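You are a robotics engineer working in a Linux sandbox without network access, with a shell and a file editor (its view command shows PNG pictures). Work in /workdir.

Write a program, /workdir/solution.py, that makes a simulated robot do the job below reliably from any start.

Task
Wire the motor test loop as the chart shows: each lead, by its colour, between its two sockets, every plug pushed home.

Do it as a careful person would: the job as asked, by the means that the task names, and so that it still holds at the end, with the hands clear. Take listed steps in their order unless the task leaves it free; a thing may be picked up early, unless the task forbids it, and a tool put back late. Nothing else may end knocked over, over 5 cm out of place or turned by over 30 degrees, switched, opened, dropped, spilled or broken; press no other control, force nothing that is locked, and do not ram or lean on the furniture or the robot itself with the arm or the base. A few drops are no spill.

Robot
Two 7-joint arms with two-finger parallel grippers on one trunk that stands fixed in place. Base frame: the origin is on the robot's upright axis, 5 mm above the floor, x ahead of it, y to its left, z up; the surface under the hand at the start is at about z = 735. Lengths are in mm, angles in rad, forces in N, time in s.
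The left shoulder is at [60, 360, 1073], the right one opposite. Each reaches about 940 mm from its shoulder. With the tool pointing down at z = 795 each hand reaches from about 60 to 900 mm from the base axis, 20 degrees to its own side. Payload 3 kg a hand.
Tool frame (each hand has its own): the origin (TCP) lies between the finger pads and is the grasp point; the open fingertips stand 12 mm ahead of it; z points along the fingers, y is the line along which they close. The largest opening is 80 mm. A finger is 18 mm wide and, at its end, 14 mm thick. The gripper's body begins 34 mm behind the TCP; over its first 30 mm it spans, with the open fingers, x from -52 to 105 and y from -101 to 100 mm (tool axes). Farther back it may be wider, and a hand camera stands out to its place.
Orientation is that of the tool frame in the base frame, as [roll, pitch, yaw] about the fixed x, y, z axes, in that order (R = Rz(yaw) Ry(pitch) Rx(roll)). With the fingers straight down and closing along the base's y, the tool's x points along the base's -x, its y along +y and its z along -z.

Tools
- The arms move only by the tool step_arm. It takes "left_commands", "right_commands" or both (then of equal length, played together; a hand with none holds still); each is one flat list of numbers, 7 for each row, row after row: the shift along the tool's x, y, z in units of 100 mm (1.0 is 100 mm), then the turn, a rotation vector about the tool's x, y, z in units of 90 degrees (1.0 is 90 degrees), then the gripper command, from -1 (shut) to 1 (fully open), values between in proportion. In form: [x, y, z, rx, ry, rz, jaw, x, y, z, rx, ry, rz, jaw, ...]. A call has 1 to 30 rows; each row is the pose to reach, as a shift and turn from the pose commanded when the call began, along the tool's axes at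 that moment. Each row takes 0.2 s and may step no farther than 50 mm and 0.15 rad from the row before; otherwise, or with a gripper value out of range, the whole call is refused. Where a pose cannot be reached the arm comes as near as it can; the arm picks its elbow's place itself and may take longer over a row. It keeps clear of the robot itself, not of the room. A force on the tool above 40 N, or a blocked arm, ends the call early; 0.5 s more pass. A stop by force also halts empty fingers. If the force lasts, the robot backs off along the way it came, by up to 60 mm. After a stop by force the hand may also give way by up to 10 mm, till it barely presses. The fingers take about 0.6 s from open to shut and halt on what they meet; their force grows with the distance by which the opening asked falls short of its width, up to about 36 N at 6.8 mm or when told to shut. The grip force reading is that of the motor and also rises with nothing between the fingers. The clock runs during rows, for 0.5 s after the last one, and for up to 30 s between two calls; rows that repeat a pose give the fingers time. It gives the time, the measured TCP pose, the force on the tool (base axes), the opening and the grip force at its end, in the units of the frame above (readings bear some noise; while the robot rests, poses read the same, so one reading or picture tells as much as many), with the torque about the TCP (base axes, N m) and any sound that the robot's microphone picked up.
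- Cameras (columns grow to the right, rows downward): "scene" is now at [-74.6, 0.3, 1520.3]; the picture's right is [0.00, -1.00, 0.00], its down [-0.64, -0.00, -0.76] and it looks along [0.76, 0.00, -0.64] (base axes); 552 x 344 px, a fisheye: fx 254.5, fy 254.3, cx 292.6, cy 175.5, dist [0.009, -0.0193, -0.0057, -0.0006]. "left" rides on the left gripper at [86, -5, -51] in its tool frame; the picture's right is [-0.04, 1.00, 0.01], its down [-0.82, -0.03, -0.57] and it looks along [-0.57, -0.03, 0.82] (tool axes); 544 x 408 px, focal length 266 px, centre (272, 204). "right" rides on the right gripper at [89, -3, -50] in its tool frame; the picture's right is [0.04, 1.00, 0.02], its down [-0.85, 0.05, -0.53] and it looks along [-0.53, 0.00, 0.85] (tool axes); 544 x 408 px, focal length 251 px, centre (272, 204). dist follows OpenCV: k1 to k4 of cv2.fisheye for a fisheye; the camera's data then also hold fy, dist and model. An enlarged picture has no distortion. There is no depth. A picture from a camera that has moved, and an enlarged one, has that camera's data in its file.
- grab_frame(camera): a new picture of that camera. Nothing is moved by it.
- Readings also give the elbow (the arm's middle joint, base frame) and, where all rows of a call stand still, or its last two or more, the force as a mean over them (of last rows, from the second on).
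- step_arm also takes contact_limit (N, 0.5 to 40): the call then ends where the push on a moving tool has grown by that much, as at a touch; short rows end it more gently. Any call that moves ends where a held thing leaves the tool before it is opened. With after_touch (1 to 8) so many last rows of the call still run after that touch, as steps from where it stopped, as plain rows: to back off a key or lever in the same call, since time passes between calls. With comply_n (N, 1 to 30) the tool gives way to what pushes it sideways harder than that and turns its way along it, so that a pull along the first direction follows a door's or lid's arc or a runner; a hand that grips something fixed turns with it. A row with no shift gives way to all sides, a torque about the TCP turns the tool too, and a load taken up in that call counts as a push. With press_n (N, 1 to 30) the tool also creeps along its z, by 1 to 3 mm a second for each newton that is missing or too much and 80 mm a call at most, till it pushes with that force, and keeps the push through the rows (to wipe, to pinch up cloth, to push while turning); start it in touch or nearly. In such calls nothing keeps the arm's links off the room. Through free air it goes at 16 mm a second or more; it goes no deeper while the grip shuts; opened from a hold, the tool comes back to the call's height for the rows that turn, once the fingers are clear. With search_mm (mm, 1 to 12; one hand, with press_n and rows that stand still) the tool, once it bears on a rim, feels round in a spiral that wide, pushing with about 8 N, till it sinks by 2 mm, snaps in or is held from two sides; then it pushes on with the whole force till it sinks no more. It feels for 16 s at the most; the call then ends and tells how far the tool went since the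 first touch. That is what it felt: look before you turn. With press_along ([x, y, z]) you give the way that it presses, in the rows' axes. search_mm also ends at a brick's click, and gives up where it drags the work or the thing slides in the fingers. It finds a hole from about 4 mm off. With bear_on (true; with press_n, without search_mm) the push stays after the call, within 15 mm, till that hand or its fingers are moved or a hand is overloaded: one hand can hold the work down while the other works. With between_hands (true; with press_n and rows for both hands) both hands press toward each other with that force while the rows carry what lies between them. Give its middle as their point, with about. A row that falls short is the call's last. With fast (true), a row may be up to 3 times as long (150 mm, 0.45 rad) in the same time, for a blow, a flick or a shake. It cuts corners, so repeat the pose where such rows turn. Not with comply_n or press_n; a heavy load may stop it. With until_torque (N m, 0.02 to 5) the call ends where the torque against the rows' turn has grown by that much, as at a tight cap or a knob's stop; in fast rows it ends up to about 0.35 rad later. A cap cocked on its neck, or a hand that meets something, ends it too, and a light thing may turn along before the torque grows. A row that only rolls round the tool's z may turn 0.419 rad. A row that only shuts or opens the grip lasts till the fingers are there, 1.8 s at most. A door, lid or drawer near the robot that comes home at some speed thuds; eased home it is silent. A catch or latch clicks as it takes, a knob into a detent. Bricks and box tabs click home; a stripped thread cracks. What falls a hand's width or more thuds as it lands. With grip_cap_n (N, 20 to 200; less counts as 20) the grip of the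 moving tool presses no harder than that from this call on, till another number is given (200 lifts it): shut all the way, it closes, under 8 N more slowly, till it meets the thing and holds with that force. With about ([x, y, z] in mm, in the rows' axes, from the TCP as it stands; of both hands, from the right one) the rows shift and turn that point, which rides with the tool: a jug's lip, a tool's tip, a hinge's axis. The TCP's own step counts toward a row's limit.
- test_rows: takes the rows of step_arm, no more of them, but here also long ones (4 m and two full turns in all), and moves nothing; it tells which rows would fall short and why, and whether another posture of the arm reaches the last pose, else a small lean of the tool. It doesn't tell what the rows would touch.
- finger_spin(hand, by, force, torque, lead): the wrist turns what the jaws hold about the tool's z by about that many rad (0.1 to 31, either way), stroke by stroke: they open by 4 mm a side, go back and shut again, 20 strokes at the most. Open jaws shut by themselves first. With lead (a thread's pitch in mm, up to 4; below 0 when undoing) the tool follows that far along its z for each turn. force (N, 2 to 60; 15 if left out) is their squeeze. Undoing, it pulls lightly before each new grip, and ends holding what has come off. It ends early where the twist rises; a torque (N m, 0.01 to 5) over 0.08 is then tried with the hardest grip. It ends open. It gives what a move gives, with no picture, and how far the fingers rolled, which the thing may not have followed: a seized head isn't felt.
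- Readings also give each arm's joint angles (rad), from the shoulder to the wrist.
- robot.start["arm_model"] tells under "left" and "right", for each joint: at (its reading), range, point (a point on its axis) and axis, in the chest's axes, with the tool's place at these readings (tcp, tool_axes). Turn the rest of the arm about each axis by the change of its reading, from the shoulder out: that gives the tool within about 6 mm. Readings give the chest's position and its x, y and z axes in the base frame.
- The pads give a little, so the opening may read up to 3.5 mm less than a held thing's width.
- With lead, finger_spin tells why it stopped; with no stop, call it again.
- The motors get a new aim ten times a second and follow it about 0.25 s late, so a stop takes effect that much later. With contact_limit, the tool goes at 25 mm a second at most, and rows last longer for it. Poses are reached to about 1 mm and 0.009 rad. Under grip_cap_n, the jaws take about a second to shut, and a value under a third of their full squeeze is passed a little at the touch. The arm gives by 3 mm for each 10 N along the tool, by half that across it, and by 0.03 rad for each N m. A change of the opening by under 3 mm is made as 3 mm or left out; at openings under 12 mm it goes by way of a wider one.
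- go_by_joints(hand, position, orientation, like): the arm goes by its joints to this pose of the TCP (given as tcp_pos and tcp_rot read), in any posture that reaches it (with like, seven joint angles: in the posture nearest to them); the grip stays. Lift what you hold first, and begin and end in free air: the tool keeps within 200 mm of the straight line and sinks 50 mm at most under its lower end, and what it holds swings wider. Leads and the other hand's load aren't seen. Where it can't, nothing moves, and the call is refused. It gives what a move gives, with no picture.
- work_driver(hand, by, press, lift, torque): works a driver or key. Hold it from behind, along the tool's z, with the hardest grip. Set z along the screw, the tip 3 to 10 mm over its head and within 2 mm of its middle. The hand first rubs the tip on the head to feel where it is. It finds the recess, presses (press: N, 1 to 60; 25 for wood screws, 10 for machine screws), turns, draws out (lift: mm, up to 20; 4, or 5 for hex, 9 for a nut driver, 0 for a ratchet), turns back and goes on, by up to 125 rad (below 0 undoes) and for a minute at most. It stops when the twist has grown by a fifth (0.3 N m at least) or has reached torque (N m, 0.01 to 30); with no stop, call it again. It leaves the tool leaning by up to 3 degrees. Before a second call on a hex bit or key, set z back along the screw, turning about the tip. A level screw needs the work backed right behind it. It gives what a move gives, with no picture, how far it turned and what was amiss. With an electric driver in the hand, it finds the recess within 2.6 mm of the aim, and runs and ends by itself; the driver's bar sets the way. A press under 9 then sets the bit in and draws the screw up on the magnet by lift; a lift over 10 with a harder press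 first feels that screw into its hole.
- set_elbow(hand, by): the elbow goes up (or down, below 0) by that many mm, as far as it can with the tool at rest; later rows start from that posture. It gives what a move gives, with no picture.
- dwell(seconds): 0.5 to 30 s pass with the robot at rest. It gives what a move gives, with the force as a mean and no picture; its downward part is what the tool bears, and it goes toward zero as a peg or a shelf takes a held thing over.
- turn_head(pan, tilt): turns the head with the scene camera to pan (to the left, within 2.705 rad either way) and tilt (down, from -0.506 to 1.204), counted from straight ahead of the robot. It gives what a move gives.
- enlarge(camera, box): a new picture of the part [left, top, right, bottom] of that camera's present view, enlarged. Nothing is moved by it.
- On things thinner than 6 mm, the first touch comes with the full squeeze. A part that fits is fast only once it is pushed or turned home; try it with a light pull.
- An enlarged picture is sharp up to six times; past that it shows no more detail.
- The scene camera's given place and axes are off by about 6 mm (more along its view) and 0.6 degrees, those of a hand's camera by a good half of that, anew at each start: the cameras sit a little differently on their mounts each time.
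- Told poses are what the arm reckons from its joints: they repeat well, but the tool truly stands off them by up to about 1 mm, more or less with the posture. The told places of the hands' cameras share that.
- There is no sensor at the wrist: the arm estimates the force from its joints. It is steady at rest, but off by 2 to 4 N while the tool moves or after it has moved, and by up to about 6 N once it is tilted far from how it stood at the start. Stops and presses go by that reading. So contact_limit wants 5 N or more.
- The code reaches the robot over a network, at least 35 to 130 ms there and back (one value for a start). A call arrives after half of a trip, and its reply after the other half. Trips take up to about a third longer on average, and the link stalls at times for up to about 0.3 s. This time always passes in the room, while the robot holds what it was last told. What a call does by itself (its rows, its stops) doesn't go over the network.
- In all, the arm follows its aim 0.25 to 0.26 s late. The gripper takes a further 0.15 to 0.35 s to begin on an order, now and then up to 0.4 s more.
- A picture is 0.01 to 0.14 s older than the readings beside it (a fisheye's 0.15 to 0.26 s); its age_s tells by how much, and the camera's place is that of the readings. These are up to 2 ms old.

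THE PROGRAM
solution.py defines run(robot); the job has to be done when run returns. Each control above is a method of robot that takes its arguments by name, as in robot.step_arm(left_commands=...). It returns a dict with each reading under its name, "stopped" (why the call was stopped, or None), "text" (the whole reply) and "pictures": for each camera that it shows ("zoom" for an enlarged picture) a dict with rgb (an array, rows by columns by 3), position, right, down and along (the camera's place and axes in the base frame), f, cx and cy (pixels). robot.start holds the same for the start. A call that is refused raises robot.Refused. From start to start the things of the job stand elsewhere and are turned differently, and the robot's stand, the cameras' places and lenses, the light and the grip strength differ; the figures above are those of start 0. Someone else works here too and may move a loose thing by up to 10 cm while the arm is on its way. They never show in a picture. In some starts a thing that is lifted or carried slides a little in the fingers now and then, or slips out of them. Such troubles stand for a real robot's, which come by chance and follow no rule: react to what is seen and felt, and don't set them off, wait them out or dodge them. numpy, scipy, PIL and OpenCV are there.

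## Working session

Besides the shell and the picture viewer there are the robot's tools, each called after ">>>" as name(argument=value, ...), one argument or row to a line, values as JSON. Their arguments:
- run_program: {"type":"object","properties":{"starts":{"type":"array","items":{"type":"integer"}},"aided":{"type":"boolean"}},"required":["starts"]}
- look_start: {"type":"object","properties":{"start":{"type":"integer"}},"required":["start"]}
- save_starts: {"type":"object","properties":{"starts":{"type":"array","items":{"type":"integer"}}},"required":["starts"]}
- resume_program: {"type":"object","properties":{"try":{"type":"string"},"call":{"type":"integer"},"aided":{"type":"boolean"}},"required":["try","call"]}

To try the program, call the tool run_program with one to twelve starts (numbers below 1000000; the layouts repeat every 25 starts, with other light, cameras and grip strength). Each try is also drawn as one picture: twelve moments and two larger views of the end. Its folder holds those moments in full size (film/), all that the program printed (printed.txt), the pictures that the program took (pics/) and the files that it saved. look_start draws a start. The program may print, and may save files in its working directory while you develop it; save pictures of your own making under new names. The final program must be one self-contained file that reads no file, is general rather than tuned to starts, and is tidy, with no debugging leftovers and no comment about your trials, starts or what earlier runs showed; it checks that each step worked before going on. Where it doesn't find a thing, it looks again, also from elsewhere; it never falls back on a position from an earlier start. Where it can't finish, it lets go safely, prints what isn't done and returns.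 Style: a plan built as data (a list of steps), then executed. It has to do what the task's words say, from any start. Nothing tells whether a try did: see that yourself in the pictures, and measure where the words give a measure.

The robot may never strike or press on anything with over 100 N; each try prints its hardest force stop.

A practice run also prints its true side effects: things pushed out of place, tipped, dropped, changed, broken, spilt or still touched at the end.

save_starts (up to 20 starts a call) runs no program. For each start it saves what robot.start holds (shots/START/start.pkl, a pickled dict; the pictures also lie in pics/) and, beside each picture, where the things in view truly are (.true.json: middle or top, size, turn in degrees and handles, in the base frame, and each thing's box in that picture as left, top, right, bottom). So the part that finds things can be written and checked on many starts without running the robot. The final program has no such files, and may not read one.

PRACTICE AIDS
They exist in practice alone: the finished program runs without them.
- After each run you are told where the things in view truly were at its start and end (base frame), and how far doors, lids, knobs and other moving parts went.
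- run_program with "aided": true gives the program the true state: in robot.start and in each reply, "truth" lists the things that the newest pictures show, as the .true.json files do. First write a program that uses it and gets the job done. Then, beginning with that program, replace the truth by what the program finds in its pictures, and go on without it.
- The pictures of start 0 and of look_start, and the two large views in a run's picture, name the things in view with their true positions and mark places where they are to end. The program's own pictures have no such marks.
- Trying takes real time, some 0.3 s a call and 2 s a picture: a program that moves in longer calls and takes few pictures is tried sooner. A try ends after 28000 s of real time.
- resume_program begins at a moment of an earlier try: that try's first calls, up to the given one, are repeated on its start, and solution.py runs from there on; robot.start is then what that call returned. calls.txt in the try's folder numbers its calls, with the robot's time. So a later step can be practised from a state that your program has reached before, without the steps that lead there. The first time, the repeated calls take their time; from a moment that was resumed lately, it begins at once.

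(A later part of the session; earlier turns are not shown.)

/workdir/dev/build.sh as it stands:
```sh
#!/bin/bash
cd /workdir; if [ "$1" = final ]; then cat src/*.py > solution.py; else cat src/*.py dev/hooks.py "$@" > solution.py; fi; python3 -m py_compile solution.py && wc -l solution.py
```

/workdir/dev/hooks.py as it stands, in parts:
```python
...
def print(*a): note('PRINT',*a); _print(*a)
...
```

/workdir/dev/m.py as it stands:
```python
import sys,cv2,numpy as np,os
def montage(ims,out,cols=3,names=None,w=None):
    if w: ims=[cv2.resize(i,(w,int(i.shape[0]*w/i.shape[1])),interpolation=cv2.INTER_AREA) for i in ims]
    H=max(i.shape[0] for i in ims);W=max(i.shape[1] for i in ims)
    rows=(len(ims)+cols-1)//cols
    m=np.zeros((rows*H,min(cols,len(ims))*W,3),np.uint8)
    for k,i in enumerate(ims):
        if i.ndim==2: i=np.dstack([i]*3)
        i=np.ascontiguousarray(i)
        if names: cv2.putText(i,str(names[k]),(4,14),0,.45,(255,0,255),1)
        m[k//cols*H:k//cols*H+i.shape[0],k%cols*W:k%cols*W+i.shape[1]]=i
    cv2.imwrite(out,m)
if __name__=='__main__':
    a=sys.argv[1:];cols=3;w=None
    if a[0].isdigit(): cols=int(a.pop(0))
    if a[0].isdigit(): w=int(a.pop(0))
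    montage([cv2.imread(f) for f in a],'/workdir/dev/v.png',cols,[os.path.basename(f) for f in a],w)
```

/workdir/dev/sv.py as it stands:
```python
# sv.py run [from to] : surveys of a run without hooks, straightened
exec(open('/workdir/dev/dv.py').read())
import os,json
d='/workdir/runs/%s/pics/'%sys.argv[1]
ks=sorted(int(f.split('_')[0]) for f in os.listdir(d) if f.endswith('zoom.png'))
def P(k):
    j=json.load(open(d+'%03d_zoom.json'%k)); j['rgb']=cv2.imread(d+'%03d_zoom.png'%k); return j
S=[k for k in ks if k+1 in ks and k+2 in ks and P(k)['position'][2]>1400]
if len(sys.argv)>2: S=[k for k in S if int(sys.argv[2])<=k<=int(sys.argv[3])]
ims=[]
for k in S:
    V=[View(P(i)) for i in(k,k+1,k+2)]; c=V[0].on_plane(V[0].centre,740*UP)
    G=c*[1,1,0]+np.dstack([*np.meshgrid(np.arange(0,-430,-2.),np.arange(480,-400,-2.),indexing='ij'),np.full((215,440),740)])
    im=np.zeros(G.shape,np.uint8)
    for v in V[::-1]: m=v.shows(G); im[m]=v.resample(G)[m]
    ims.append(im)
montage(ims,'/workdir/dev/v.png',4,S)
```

View /workdir/dev/v1.png

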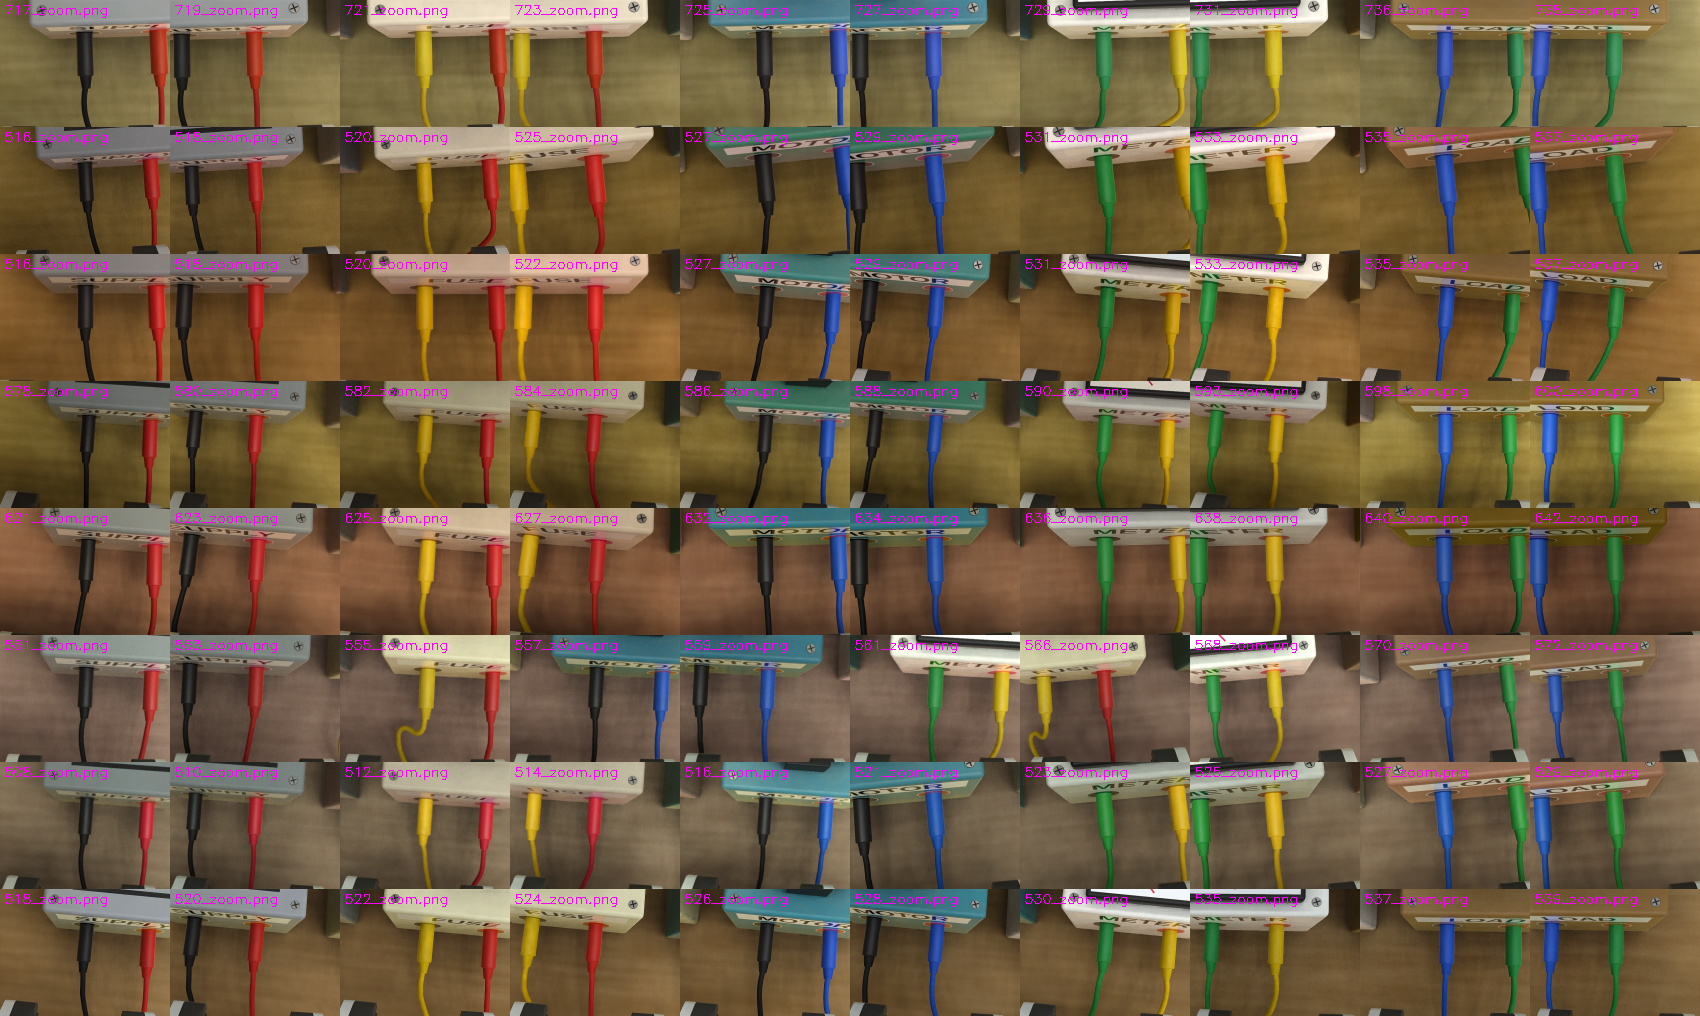

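```bash
cd /workdir && cp solution.py dev/final_v5.py && rm -rf dev/src_v5 && cp -r src dev/src_v5 && python dev/sv.py 055_start133 0 330 && cp dev/v.png dev/v1.png && python dev/sv.py 055_start129 0 330 && cp dev/v.png dev/v2.png && python - <<'E'
import cv2,numpy as np
a,b=cv2.imread('/workdir/dev/v1.png'),cv2.imread('/workdir/dev/v2.png')
m=np.vstack([a,b]); cv2.imwrite('/workdir/dev/v.png',cv2.resize(m,None,fx=.8,fy=.8,interpolation=cv2.INTER_AREA))
E
cat dev/hooks.py | head -80; cat dev/tr.sh
```

```text
# ---- development hooks
import pickle, time, traceback
_log={};_out=open('trace.txt','w');_T0=time.time();_S={'n':0,'truth':None,'clock':0,'ctx':'','pic':0}
_print=print
np.set_printoptions(precision=1,suppress=True,linewidth=200)
def note(*a): _print('%3d %4.0f'%(_S['n'],_S['clock']),*a,file=_out,flush=True)
def print(*a): note('PRINT',*a); _print(*a)
class _R:
    def __init__(s,r): s.r=r; s.start=r.start; s.Refused=r.Refused
    def __getattr__(s,name):
        def f(**kw):
            _S['n']+=1
            try: r=getattr(s.r,name)(**kw)
            except s.Refused as e: note('REFUSED',name,e); raise
            _S['truth']=r.get('truth'); _S['clock']=r.get('clock',_S['clock'])
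            if name=='test_rows' and 'short' in r['text']: note('  test',r['text'][:130])
            if name=='step_arm':
                h='left' if 'left_commands' in kw else 'right'
                ex={k:v for k,v in r.items() if not k.startswith(('left_','right_','chest','head ','truth','pictures','text','clock','stopped','stops so','left joints','right joints'))}
                st=r['stopped'] or ''
                if 'search_mm' in kw or (ex=={'heard':'snap'} and _S.get('home') is not None): pass
                elif ex or (st and ('as was asked' not in st or kw.get('contact_limit',0)>6)): note('  reply',st[15:110],ex,r[h+'_wrist_force'],r[h+'_opening'])
            for c,p in r['pictures'].items():
                _S['pic']+=1; j=_S.get('job'); cam=kw.get('camera')
                arm=[a for a in j.arms if a.name==cam] if j else []
                _log[_S['pic']]=dict({k:v for k,v in p.items() if k!='rgb'},file='%03d_%s.png'%(_S['pic'],c),cam=cam,ctx=_S['ctx'],truth=r.get('truth'),call=_S['n'],
                    **(dict(pose=(arm[0].position,arm[0].axes),opening=arm[0].opening,shift=arm[0].camera_shift) if arm else {}))
            return r
        return f
_NAMES={v:k for k,v in vars(Job).items() if callable(v)}
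def _safe(f,*a):
    try: f(*a)
    except Exception: note('HOOK',traceback.format_exc())
def _wrap(cls,name,pre=None,post=None):
    if not hasattr(cls,name): return
    o=getattr(cls,name)
    def f(s,*a,**k):
        c=_S['ctx'];_S['ctx']=name if cls is Job else c
        if pre: _safe(pre,s,*a)
        try: r=o(s,*a,**k)
        finally: _S['ctx']=c
        if post: _safe(post,s,r,*a)
        return r
    setattr(cls,name,f)
def _tp(j,colour): return [j.bench.local(o['centre']).round().astype(int).tolist()+[o['tilt']] for o in _S['truth'] or [] if o['name']==colour+' plug']
def _tr(j,t):
    if t is None: return 'none'
    g=t.grasp;b=j.bench;D=lambda a:int(round(np.degrees(a)));e=t.way[-1];X=lambda p:b.local(p)[:2].round().astype(int).tolist()
    if t.socket is not None:
        what='socket %d'%t.socket
        if len(t.way)>3: what+=' top %s land %s %d'%(X(t.way[2].position),X(t.way[3].position-OVERHANG*b.axes[0]),D(wrap(heading_of(t.way[-3].position-t.way[-2].position)-b.heading)))
    elif g.is_rake: what='rake to %s'%X(e.position)
    else: what='lay %s %d'%(X(e.position+(g.to_front-11)*along(e.heading-g.flip)),D(wrap(e.heading-g.flip-b.heading)))
    return '%s %s at %s lead %d hand %d tilt %d op %d front %.0f cost %.1f/%.1f -> %s'%(t.planner.lead.colour,g.arm.name[0].upper(),X(g.point),D(wrap(g.lead_heading-b.heading)),D(g.pose.heading-b.heading),D(g.pose.tilt),g.opening,g.to_front,g.cost,t.cost,what)
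_PAL=np.array([(0,0,255),(0,230,255),(0,200,0),(255,80,0),(0,0,0),(170,170,170),(255,255,255),(90,60,90)],np.uint8)
def _map(j,m,*a):
    im=_PAL[m.labels]; im[m.bulky]=(200,200,120); cv2.imwrite('map%03d.png'%_S['pic'],im[::-1,::-1]); _log['seated',_S['pic']]=list(j.seated); _log['leads',_S['pic']]=[(l.colour,l.sockets,list(l.seated),l.moved_last) for l in j.leads]
def _ms(j,r):
    note('sockets',j.bench.origin,round(np.degrees(j.bench.heading),1),'head',j.head.shift,np.degrees(j.head.turn),[a.camera_shift for a in j.arms],'true table',[o['foot_top_z'][0] for o in _S['truth'] or [] if 'plug' in o['name']][:2])
_wrap(Job,'__init__',None,lambda j,r,*a:_S.update(job=j))
_wrap(Job,'measure_sockets',None,_ms)
_wrap(Job,'read_chart',None,lambda j,r:note([(l.colour,l.sockets) for l in j.leads]))
_wrap(Job,'survey',None,_map);_wrap(Job,'look_closely',None,_map)
def _pl(j,t):
    p=t.planner; note('== p%d'%_S['pic'],_tr(j,t)); note('   saw',[(p.bench.local(q.behind(11))[:2].round().astype(int).tolist(),int(np.degrees(wrap(q.heading-p.bench.heading))),round(float(q.score),2)) for q in p.plugs],_tp(j,p.lead.colour))
_wrap(Job,'confirm',_pl,lambda j,r,t:note('   do p%d'%_S['pic'],_tr(j,r)))
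_wrap(Job,'touch_down',None,lambda j,r,arm,p,o,d:(_S.update(rise=r),(d>3 or o==0 or r>1.5) and note('   touch %.1f op %.1f'%(r,arm.opening))))
_wrap(Arm,'set_opening',None,lambda a,r,o:o==0 and note('   took rise %.1f op %.1f grip %.0f'%(_S['rise'],a.opening,a.reply[a.name+'_grip_force'])))
_send=Arm.send
def _snd(a,poses,**k):
    r=_send(a,poses,**k)
    if _S.get('home') is not None and k: _S['path'].append(('c' if 'comply_n' in k else 'p' if 'press_n' in k else '|')+'%.1f,%.1f,%.1f'%tuple(_S['job'].bench.axes@(a.position-_S['home'])))
    return r
Arm.send=_snd
_fp=fit_plug
def fit_plug(v,c,f,h,o,r):
    g=_fp(v,c,f,h,o,r); _S['fit']=None if g is None else round(float((g-f)@along(h))-5*(o is TAIL_OUTLINE),1); return g
_wrap(Job,'plug_in')
#!/bin/bash
# tr.sh run [from call] [to call]
awk -v a=${2:-0} -v b=${3:-99999} '$1+0>=a && $1+0<=b' /workdir/runs/$1/trace.txt | sed 's/, /,/g; s/  */ /g; s/the force on the tool changed by as much as was asked; the commanded pose.*{/SNAG {/; s/the right tool went since the first touch/went/; s/the left tool went since the first touch/went/' | cut -c1-170
```

View /workdir/dev/v.png

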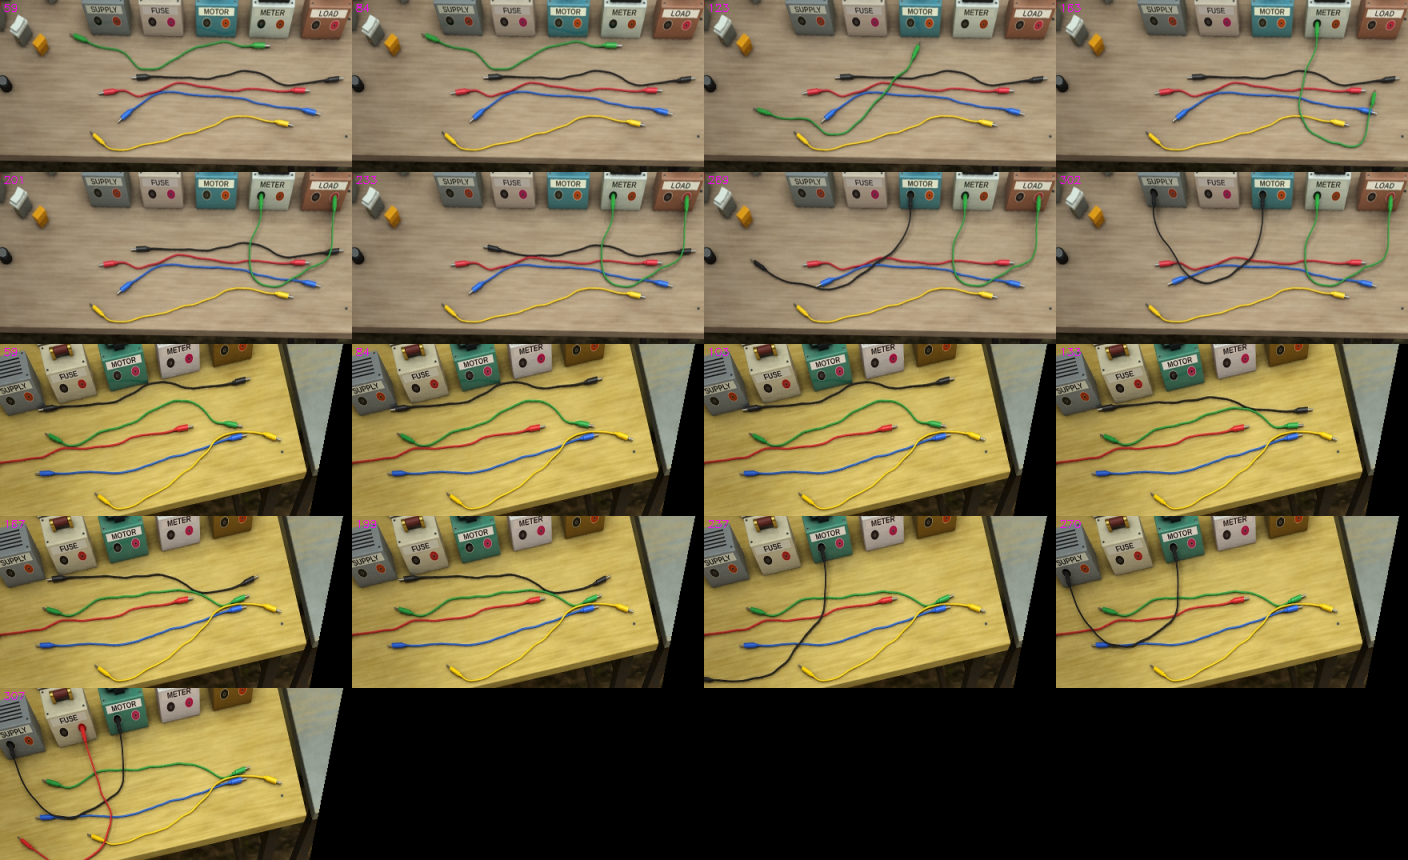

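```bash
cd /workdir && dev/build.sh
```

```text
2029 solution.py
```

>>> run_program(
  starts=[133,129,124],
  aided=true,
)

```text
start 133: the program ran to its end; ended at 794 s after 455 calls; force stops 0; side effects: none; picture: runs/056_start133/film.png
truly, at the start (base frame, mm): red test lead middle [665.0, 18.0, 737.0]; red plug middle [655.0, 255.0, 739.0], turned -172.0 degrees; red plug middle [660.0, -224.0, 739.0], turned -1.0 degrees; yellow test lead middle [558.0, 53.0, 736.0]; yellow plug middle [542.0, 281.0, 739.0], turned -40.0 degrees; yellow plug middle [579.0, -183.0, 739.0], turned 167.0 degrees; green test lead middle [755.0, 106.0, 736.0]; green plug middle [789.0, 328.0, 739.0], turned -20.0 degrees; green plug middle [770.0, -124.0, 739.0], turned 178.0 degrees; blue test lead middle [639.0, -12.0, 736.0]; blue plug middle [597.0, 212.0, 739.0], turned -142.0 degrees; blue plug middle [607.0, -250.0, 739.0], turned -13.0 degrees; black test lead middle [693.0, -68.0, 736.0]; black plug middle [692.0, 174.0, 739.0], turned -180.0 degrees; black plug middle [687.0, -307.0, 739.0], turned -179.0 degrees; orange fuse link middle [760.0, 415.0, 747.0], turned -129.0 degrees
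truly, at the end (base frame, mm): red test lead middle [665.0, 155.0, 746.0]; red plug middle [786.0, 95.0, 766.0], turned 88.0 degrees; yellow test lead middle [684.0, -18.0, 747.0]; yellow plug middle [782.0, -165.0, 766.0], turned -88.0 degrees; green test lead middle [666.0, -195.0, 746.0]; green plug middle [780.0, -295.0, 766.0], turned 88.0 degrees; green plug middle [783.0, -120.0, 766.0], turned -92.0 degrees; blue test lead middle [665.0, -133.0, 746.0]; blue plug middle [780.0, -250.0, 766.0], turned 87.0 degrees; blue plug middle [784.0, -35.0, 766.0], turned 90.0 degrees; black test lead middle [676.0, 135.0, 745.0]; black plug middle [785.0, 10.0, 766.0], turned 86.0 degrees; black dimmer knob middle [672.0, 508.0, 743.0], turned -59.0 degrees; cream outlet module middle [712.0, 598.0, 751.0], turned -91.0 degrees; orange fuse link middle [760.0, 415.0, 747.0], turned -129.0 degrees; brown spares box lid flap middle [686.0, -600.0, 736.0], turned to 0.0 degrees (shut 90.0, open 0.0)
truly, parts that move: brown spares box lid flap turns from 90 (shut) to 0 (open) degrees: 0 at the start, 0 to 0 on the way, 0 at the end
All leads are connected.

start 129: the program ran to its end; ended at 868 s after 489 calls; force stops 0; side effects: none; picture: runs/056_start129/film.png
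truly, at the start (base frame, mm): red test lead middle [623.0, 292.0, 743.0]; red plug middle [580.0, 531.0, 746.0], turned 93.0 degrees; red plug middle [667.0, 54.0, 746.0], turned -174.0 degrees; yellow test lead middle [569.0, 49.0, 744.0]; yellow plug middle [495.0, 255.0, 746.0], turned -35.0 degrees; yellow plug middle [644.0, -162.0, 746.0], turned 158.0 degrees; green test lead middle [686.0, 151.0, 743.0]; green plug middle [644.0, 374.0, 746.0], turned -26.0 degrees; green plug middle [674.0, -66.0, 746.0], turned 169.0 degrees; blue test lead middle [585.0, 157.0, 743.0]; blue plug middle [557.0, 397.0, 746.0], turned 176.0 degrees; blue plug middle [644.0, -77.0, 746.0], turned 14.0 degrees; black test lead middle [754.0, 151.0, 743.0]; black plug middle [715.0, 388.0, 746.0], turned 179.0 degrees; black plug middle [781.0, -87.0, 746.0], turned -168.0 degrees; orange fuse link middle [598.0, 596.0, 755.0], turned -95.0 degrees
truly, at the end (base frame, mm): red test lead middle [602.0, 316.0, 758.0]; red plug middle [736.0, 290.0, 773.0], turned 67.0 degrees; yellow test lead middle [659.0, 158.0, 755.0]; yellow plug middle [726.0, 334.0, 773.0], turned -74.0 degrees; yellow plug middle [794.0, 37.0, 773.0], turned -79.0 degrees; green test lead middle [756.0, 57.0, 758.0]; green plug middle [784.0, 80.0, 773.0], turned 103.0 degrees; green plug middle [823.0, -90.0, 773.0], turned -78.0 degrees; blue test lead middle [675.0, 30.0, 753.0]; blue plug middle [765.0, 164.0, 773.0], turned -77.0 degrees; blue plug middle [813.0, -47.0, 773.0], turned 131.0 degrees; black test lead middle [619.0, 299.0, 756.0]; black plug middle [697.0, 460.0, 773.0], turned 102.0 degrees; black plug middle [755.0, 207.0, 773.0], turned 103.0 degrees; orange fuse link middle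 [598.0, 596.0, 755.0], turned -95.0 degrees; white switch module middle [674.0, 637.0, 759.0], turned -98.0 degrees
truly, parts that move: brown spares box lid flap turns from 90 (shut) to 0 (open) degrees: 0 at the start, 0 to 0 on the way, 0 at the end; brown spares box left lid wing turns from 90 (shut) to 0 (open) degrees: 0 at the start, 0 to 0 on the way, 0 at the end
All leads are connected.

start 124: the program ran to its end; ended at 869 s after 496 calls; force stops 0; side effects: none; picture: runs/056_start124/film.png
truly, at the start (base frame, mm): red test lead middle [593.0, 39.0, 746.0]; red plug middle [627.0, 281.0, 749.0], turned 5.0 degrees; red plug middle [559.0, -203.0, 749.0], turned 170.0 degrees; yellow test lead middle [584.0, 104.0, 747.0]; yellow plug middle [538.0, 333.0, 749.0], turned 169.0 degrees; yellow plug middle [614.0, -120.0, 749.0], turned -18.0 degrees; green test lead middle [753.0, 161.0, 746.0]; green plug middle [656.0, 357.0, 749.0], turned -122.0 degrees; green plug middle [761.0, -79.0, 749.0], turned 165.0 degrees; blue test lead middle [683.0, 12.0, 748.0]; blue plug middle [579.0, 218.0, 749.0], turned 16.0 degrees; blue plug middle [685.0, -213.0, 749.0], turned 168.0 degrees; black test lead middle [686.0, -8.0, 746.0]; black plug middle [648.0, 214.0, 749.0], turned -26.0 degrees; black plug middle [725.0, -239.0, 749.0], turned 179.0 degrees; orange fuse link middle [653.0, 469.0, 757.0], turned -60.0 degrees
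truly, at the end (base frame, mm): red test lead middle [626.0, 247.0, 757.0]; red plug middle [746.0, 319.0, 777.0], turned 92.0 degrees; yellow test lead middle [661.0, 78.0, 756.0]; yellow plug middle [753.0, 236.0, 777.0], turned -64.0 degrees; yellow plug middle [776.0, -70.0, 777.0], turned -88.0 degrees; green test lead middle [657.0, -118.0, 756.0]; green plug middle [773.0, -23.0, 777.0], turned 94.0 degrees; green plug middle [786.0, -200.0, 777.0], turned 95.0 degrees; blue test lead middle [655.0, -48.0, 757.0]; blue plug middle [766.0, 60.0, 777.0], turned -85.0 degrees; blue plug middle [783.0, -153.0, 777.0], turned -89.0 degrees; black test lead middle [641.0, 220.0, 756.0]; black plug middle [763.0, 106.0, 777.0], turned -86.0 degrees; black plug middle [743.0, 365.0, 777.0], turned -87.0 degrees; orange fuse link middle [653.0, 469.0, 757.0], turned -60.0 degrees; brown spares box left lid wing middle [631.0, -607.0, 745.0], turned to 0.0 degrees (shut 90.0, open 0.0)
truly, parts that move: brown spares box left lid wing turns from 90 (shut) to 0 (open) degrees: 0 at the start, 0 to 0 on the way, 0 at the end; brown spares box lid flap turns from 90 (shut) to 0 (open) degrees: 0 at the start, 0 to 0 on the way, 0 at the end
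All leads are connected.
```

```bash
cd /workdir && cat > dev/cn.py <<'E'
# cn.py run from_pic to_pic : calls with their picture numbers
import sys,os
d='/workdir/runs/%s/'%sys.argv[1]
ks=sorted(int(f.split('_')[0]) for f in os.listdir(d+'pics') if f.endswith('.png') and not f.startswith('000'))
it=iter(ks);k=0;out=[]
for l in open(d+'calls.txt'):
    n,t,_,name=l.split()[:4];p=''
    if name in('enlarge','grab_frame'): k=next(it);p='#%d'%k
    if int(sys.argv[2])<=k<=int(sys.argv[3]): out.append('%s:%s:%s%s'%(n,t,name[:4],p))
print(' '.join(out))
E
ls runs/055_start133/pics | grep png | sed -n 1,8p | tr '\n' ' '; python dev/cn.py 055_start133 201 234; python dev/cn.py 055_start129 133 169
```

```text
000_left.png 000_right.png 000_scene.png 011_scene.png 012_zoom.png 013_zoom.png 015_zoom.png 016_zoom.png 171:280.9:enla#201 172:280.9:enla#202 173:281.0:enla#203 174:281.8:test 175:284.8:step 176:284.9:enla#206 177:285.2:test 178:286.5:step 179:287.3:step 180:289.6:step 181:291.4:step 182:293.8:step 183:295.0:step 184:295.8:step 185:296.9:step 186:297.7:step 187:298.9:step 188:300.1:step 189:301.2:step 190:302.4:step 191:303.6:step 192:304.8:step 193:306.8:step 194:309.0:step 195:309.1:grab#227 196:310.5:step 197:313.2:step 198:314.1:step 199:316.5:step 200:317.3:go_b 201:317.4:enla#233 202:317.5:enla#234
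109:172.1:enla#133 110:172.2:enla#134 111:172.3:enla#135 112:173.6:test 113:178.1:step 114:178.2:enla#139 115:178.5:test 116:179.9:step 117:180.7:step 118:183.1:step 119:184.9:step 120:187.3:step 121:188.4:step 122:189.7:step 123:190.9:step 124:191.7:step 125:192.8:step 126:193.8:step 127:194.8:step 128:195.8:step 129:196.9:step 130:198.1:step 131:200.1:step 132:202.3:step 133:202.4:grab#160 134:203.9:step 135:206.7:step 136:207.5:step 137:211.9:step 138:213.0:go_b 139:213.1:enla#167 140:213.2:enla#168 141:213.3:enla#169 142:214.5:test 143:219.0:step
```

```bash
cd /workdir && cat > solution.py <<'E'
def run(robot):
    r=robot.start
    print({k:v for k,v in r.items() if k.startswith(('left_tcp','left_wrist','left_op','left_grip','stop','heard'))})
E
```

```text
(no output)
```

>>> resume_program(
  try="055_start133",
  call=183,
)

```text
start 133: the program ran to its end; ended at 292 s after 0 calls; force stops 0; side effects: tl black lead a is still touched; picture: runs/057_start133/film.png
truly, at the start (base frame, mm): red test lead middle [665.0, 18.0, 737.0]; red plug middle [655.0, 255.0, 739.0], turned -172.0 degrees; red plug middle [660.0, -224.0, 739.0], turned -1.0 degrees; yellow test lead middle [558.0, 53.0, 736.0]; yellow plug middle [542.0, 281.0, 739.0], turned -40.0 degrees; yellow plug middle [579.0, -183.0, 739.0], turned 167.0 degrees; green test lead middle [755.0, 106.0, 736.0]; green plug middle [789.0, 328.0, 739.0], turned -20.0 degrees; green plug middle [770.0, -124.0, 739.0], turned 178.0 degrees; blue test lead middle [639.0, -12.0, 736.0]; blue plug middle [597.0, 212.0, 739.0], turned -142.0 degrees; blue plug middle [607.0, -250.0, 739.0], turned -13.0 degrees; black test lead middle [693.0, -68.0, 736.0]; black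 plug middle [692.0, 174.0, 739.0], turned -180.0 degrees; black plug middle [687.0, -307.0, 739.0], turned -179.0 degrees; orange fuse link middle [760.0, 415.0, 747.0], turned -129.0 degrees
truly, at the end (base frame, mm): red test lead middle [662.0, 18.0, 737.0]; red plug middle [655.0, 255.0, 739.0], turned -173.0 degrees; red plug middle [660.0, -224.0, 739.0], turned 0.0 degrees; yellow test lead middle [558.0, 53.0, 736.0]; yellow plug middle [543.0, 281.0, 739.0], turned -40.0 degrees; yellow plug middle [579.0, -183.0, 739.0], turned 166.0 degrees; green test lead middle [667.0, -187.0, 748.0]; green plug middle [780.0, -295.0, 766.0], turned 92.0 degrees; green plug middle [783.0, -120.0, 766.0], turned -91.0 degrees; blue test lead middle [639.0, -12.0, 736.0]; blue plug middle [596.0, 214.0, 739.0], turned -149.0 degrees; blue plug middle [607.0, -251.0, 739.0], turned -12.0 degrees; black test lead middle [688.0, -67.0, 736.0]; black plug middle [695.0, 173.0, 740.0], turned 178.0 degrees; black plug middle [687.0, -307.0, 739.0], turned 147.0 degrees; orange fuse link middle [760.0, 415.0, 747.0], turned -129.0 degrees
truly, parts that move: brown spares box lid flap turns from 90 (shut) to 0 (open) degrees: 0 at the start, 0 to 0 on the way, 0 at the end
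{'stopped': None, 'left_tcp_pos': [692.4, 165.1, 750.2], 'left_tcp_rot': [-3.141, -0.524, 1.267], 'left_wrist_force': [-1.1, -0.7, -0.8], 'left_wrist_torque': [0.28, -0.1, 0.0], 'left_opening': 8.7, 'left_grip_force': 40.7}
```

>>> resume_program(
  try="055_start129",
  call=121,
)

```text
start 129: the program ran to its end; ended at 188 s after 0 calls; force stops 1, the hardest at 40 N; side effects: tl black lead b is still touched; picture: runs/058_start129/film.png
truly, at the start (base frame, mm): red test lead middle [623.0, 292.0, 743.0]; red plug middle [580.0, 531.0, 746.0], turned 93.0 degrees; red plug middle [667.0, 54.0, 746.0], turned -174.0 degrees; yellow test lead middle [569.0, 49.0, 744.0]; yellow plug middle [495.0, 255.0, 746.0], turned -35.0 degrees; yellow plug middle [644.0, -162.0, 746.0], turned 158.0 degrees; green test lead middle [686.0, 151.0, 743.0]; green plug middle [644.0, 374.0, 746.0], turned -26.0 degrees; green plug middle [674.0, -66.0, 746.0], turned 169.0 degrees; blue test lead middle [585.0, 157.0, 743.0]; blue plug middle [557.0, 397.0, 746.0], turned 176.0 degrees; blue plug middle [644.0, -77.0, 746.0], turned 14.0 degrees; black test lead middle [754.0, 151.0, 743.0]; black plug middle [715.0, 388.0, 746.0], turned 179.0 degrees; black plug middle [781.0, -87.0, 746.0], turned -168.0 degrees; orange fuse link middle [598.0, 596.0, 755.0], turned -95.0 degrees
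truly, at the end (base frame, mm): red test lead middle [623.0, 292.0, 743.0]; red plug middle [580.0, 531.0, 746.0], turned 93.0 degrees; red plug middle [667.0, 54.0, 746.0], turned -174.0 degrees; yellow test lead middle [569.0, 49.0, 744.0]; yellow plug middle [495.0, 256.0, 746.0], turned -35.0 degrees; yellow plug middle [644.0, -163.0, 746.0], turned 158.0 degrees; green test lead middle [671.0, 147.0, 743.0]; green plug middle [642.0, 379.0, 746.0], turned -15.0 degrees; green plug middle [669.0, -86.0, 746.0], turned -160.0 degrees; blue test lead middle [585.0, 157.0, 743.0]; blue plug middle [557.0, 397.0, 746.0], turned 143.0 degrees; blue plug middle [644.0, -78.0, 746.0], turned 15.0 degrees; black test lead middle [715.0, 126.0, 743.0]; black plug middle [719.0, 367.0, 746.0], turned 138.0 degrees; black plug middle [713.0, -108.0, 746.0], turned -155.0 degrees; brown spares box lid flap middle [806.0, -409.0, 743.0], turned to 0.0 degrees (shut 90.0, open 0.0)
truly, parts that move: brown spares box lid flap turns from 90 (shut) to 0 (open) degrees: 0 at the start, 0 to 0 on the way, 0 at the end
{'stopped': 'stopped in row 1 (left hand): the force on the tool passed its limit at 40 N (the readings are from after the stop); the commanded pose is now the measured one', 'left_tcp_pos': [708.7, -96.0, 757.3], 'left_tcp_rot': [3.14, -0.524, -0.818], 'left_wrist_force': [-0.5, 1.6, -0.3], 'left_wrist_torque': [-0.17, -0.1, 0.09], 'left_opening': 18.0, 'left_grip_force': 0.2, 'stops so far': '1, the hardest at 40 N', 'stopped in row 1 (left hand)': 'the force on the tool passed its limit at 40 N (the readings are from after the stop); the commanded pose is now the measured one'}
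```

```bash
cd /workdir && dev/build.sh final && cmp solution.py dev/final_v5.py && cmp solution.py runs/055_start124/solution.py && echo same && python dev/sv.py 055_start124 && python - <<'E'
import cv2
m=cv2.imread('/workdir/dev/v.png'); cv2.imwrite('/workdir/dev/v.png',cv2.resize(m,None,fx=.75,fy=.75,interpolation=cv2.INTER_AREA))
E
```

```text
1924 solution.py
same
```

View /workdir/dev/v.png

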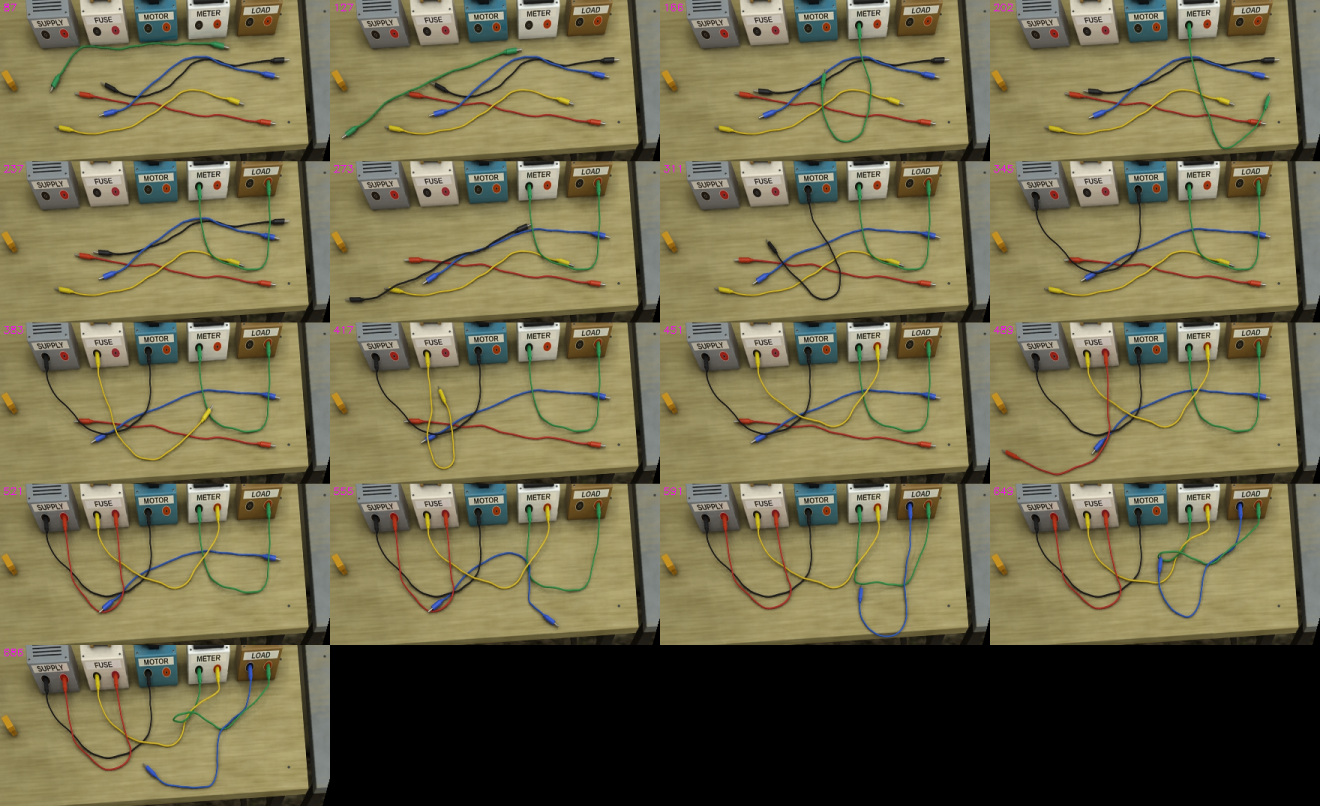

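```bash
cd /workdir && python dev/m.py 4 300 $(ls runs/055_start124/pics/*.png | awk -F/ '{n=$NF+0; if(n>593&&n<649) print}')
```

```text
(no output)
```

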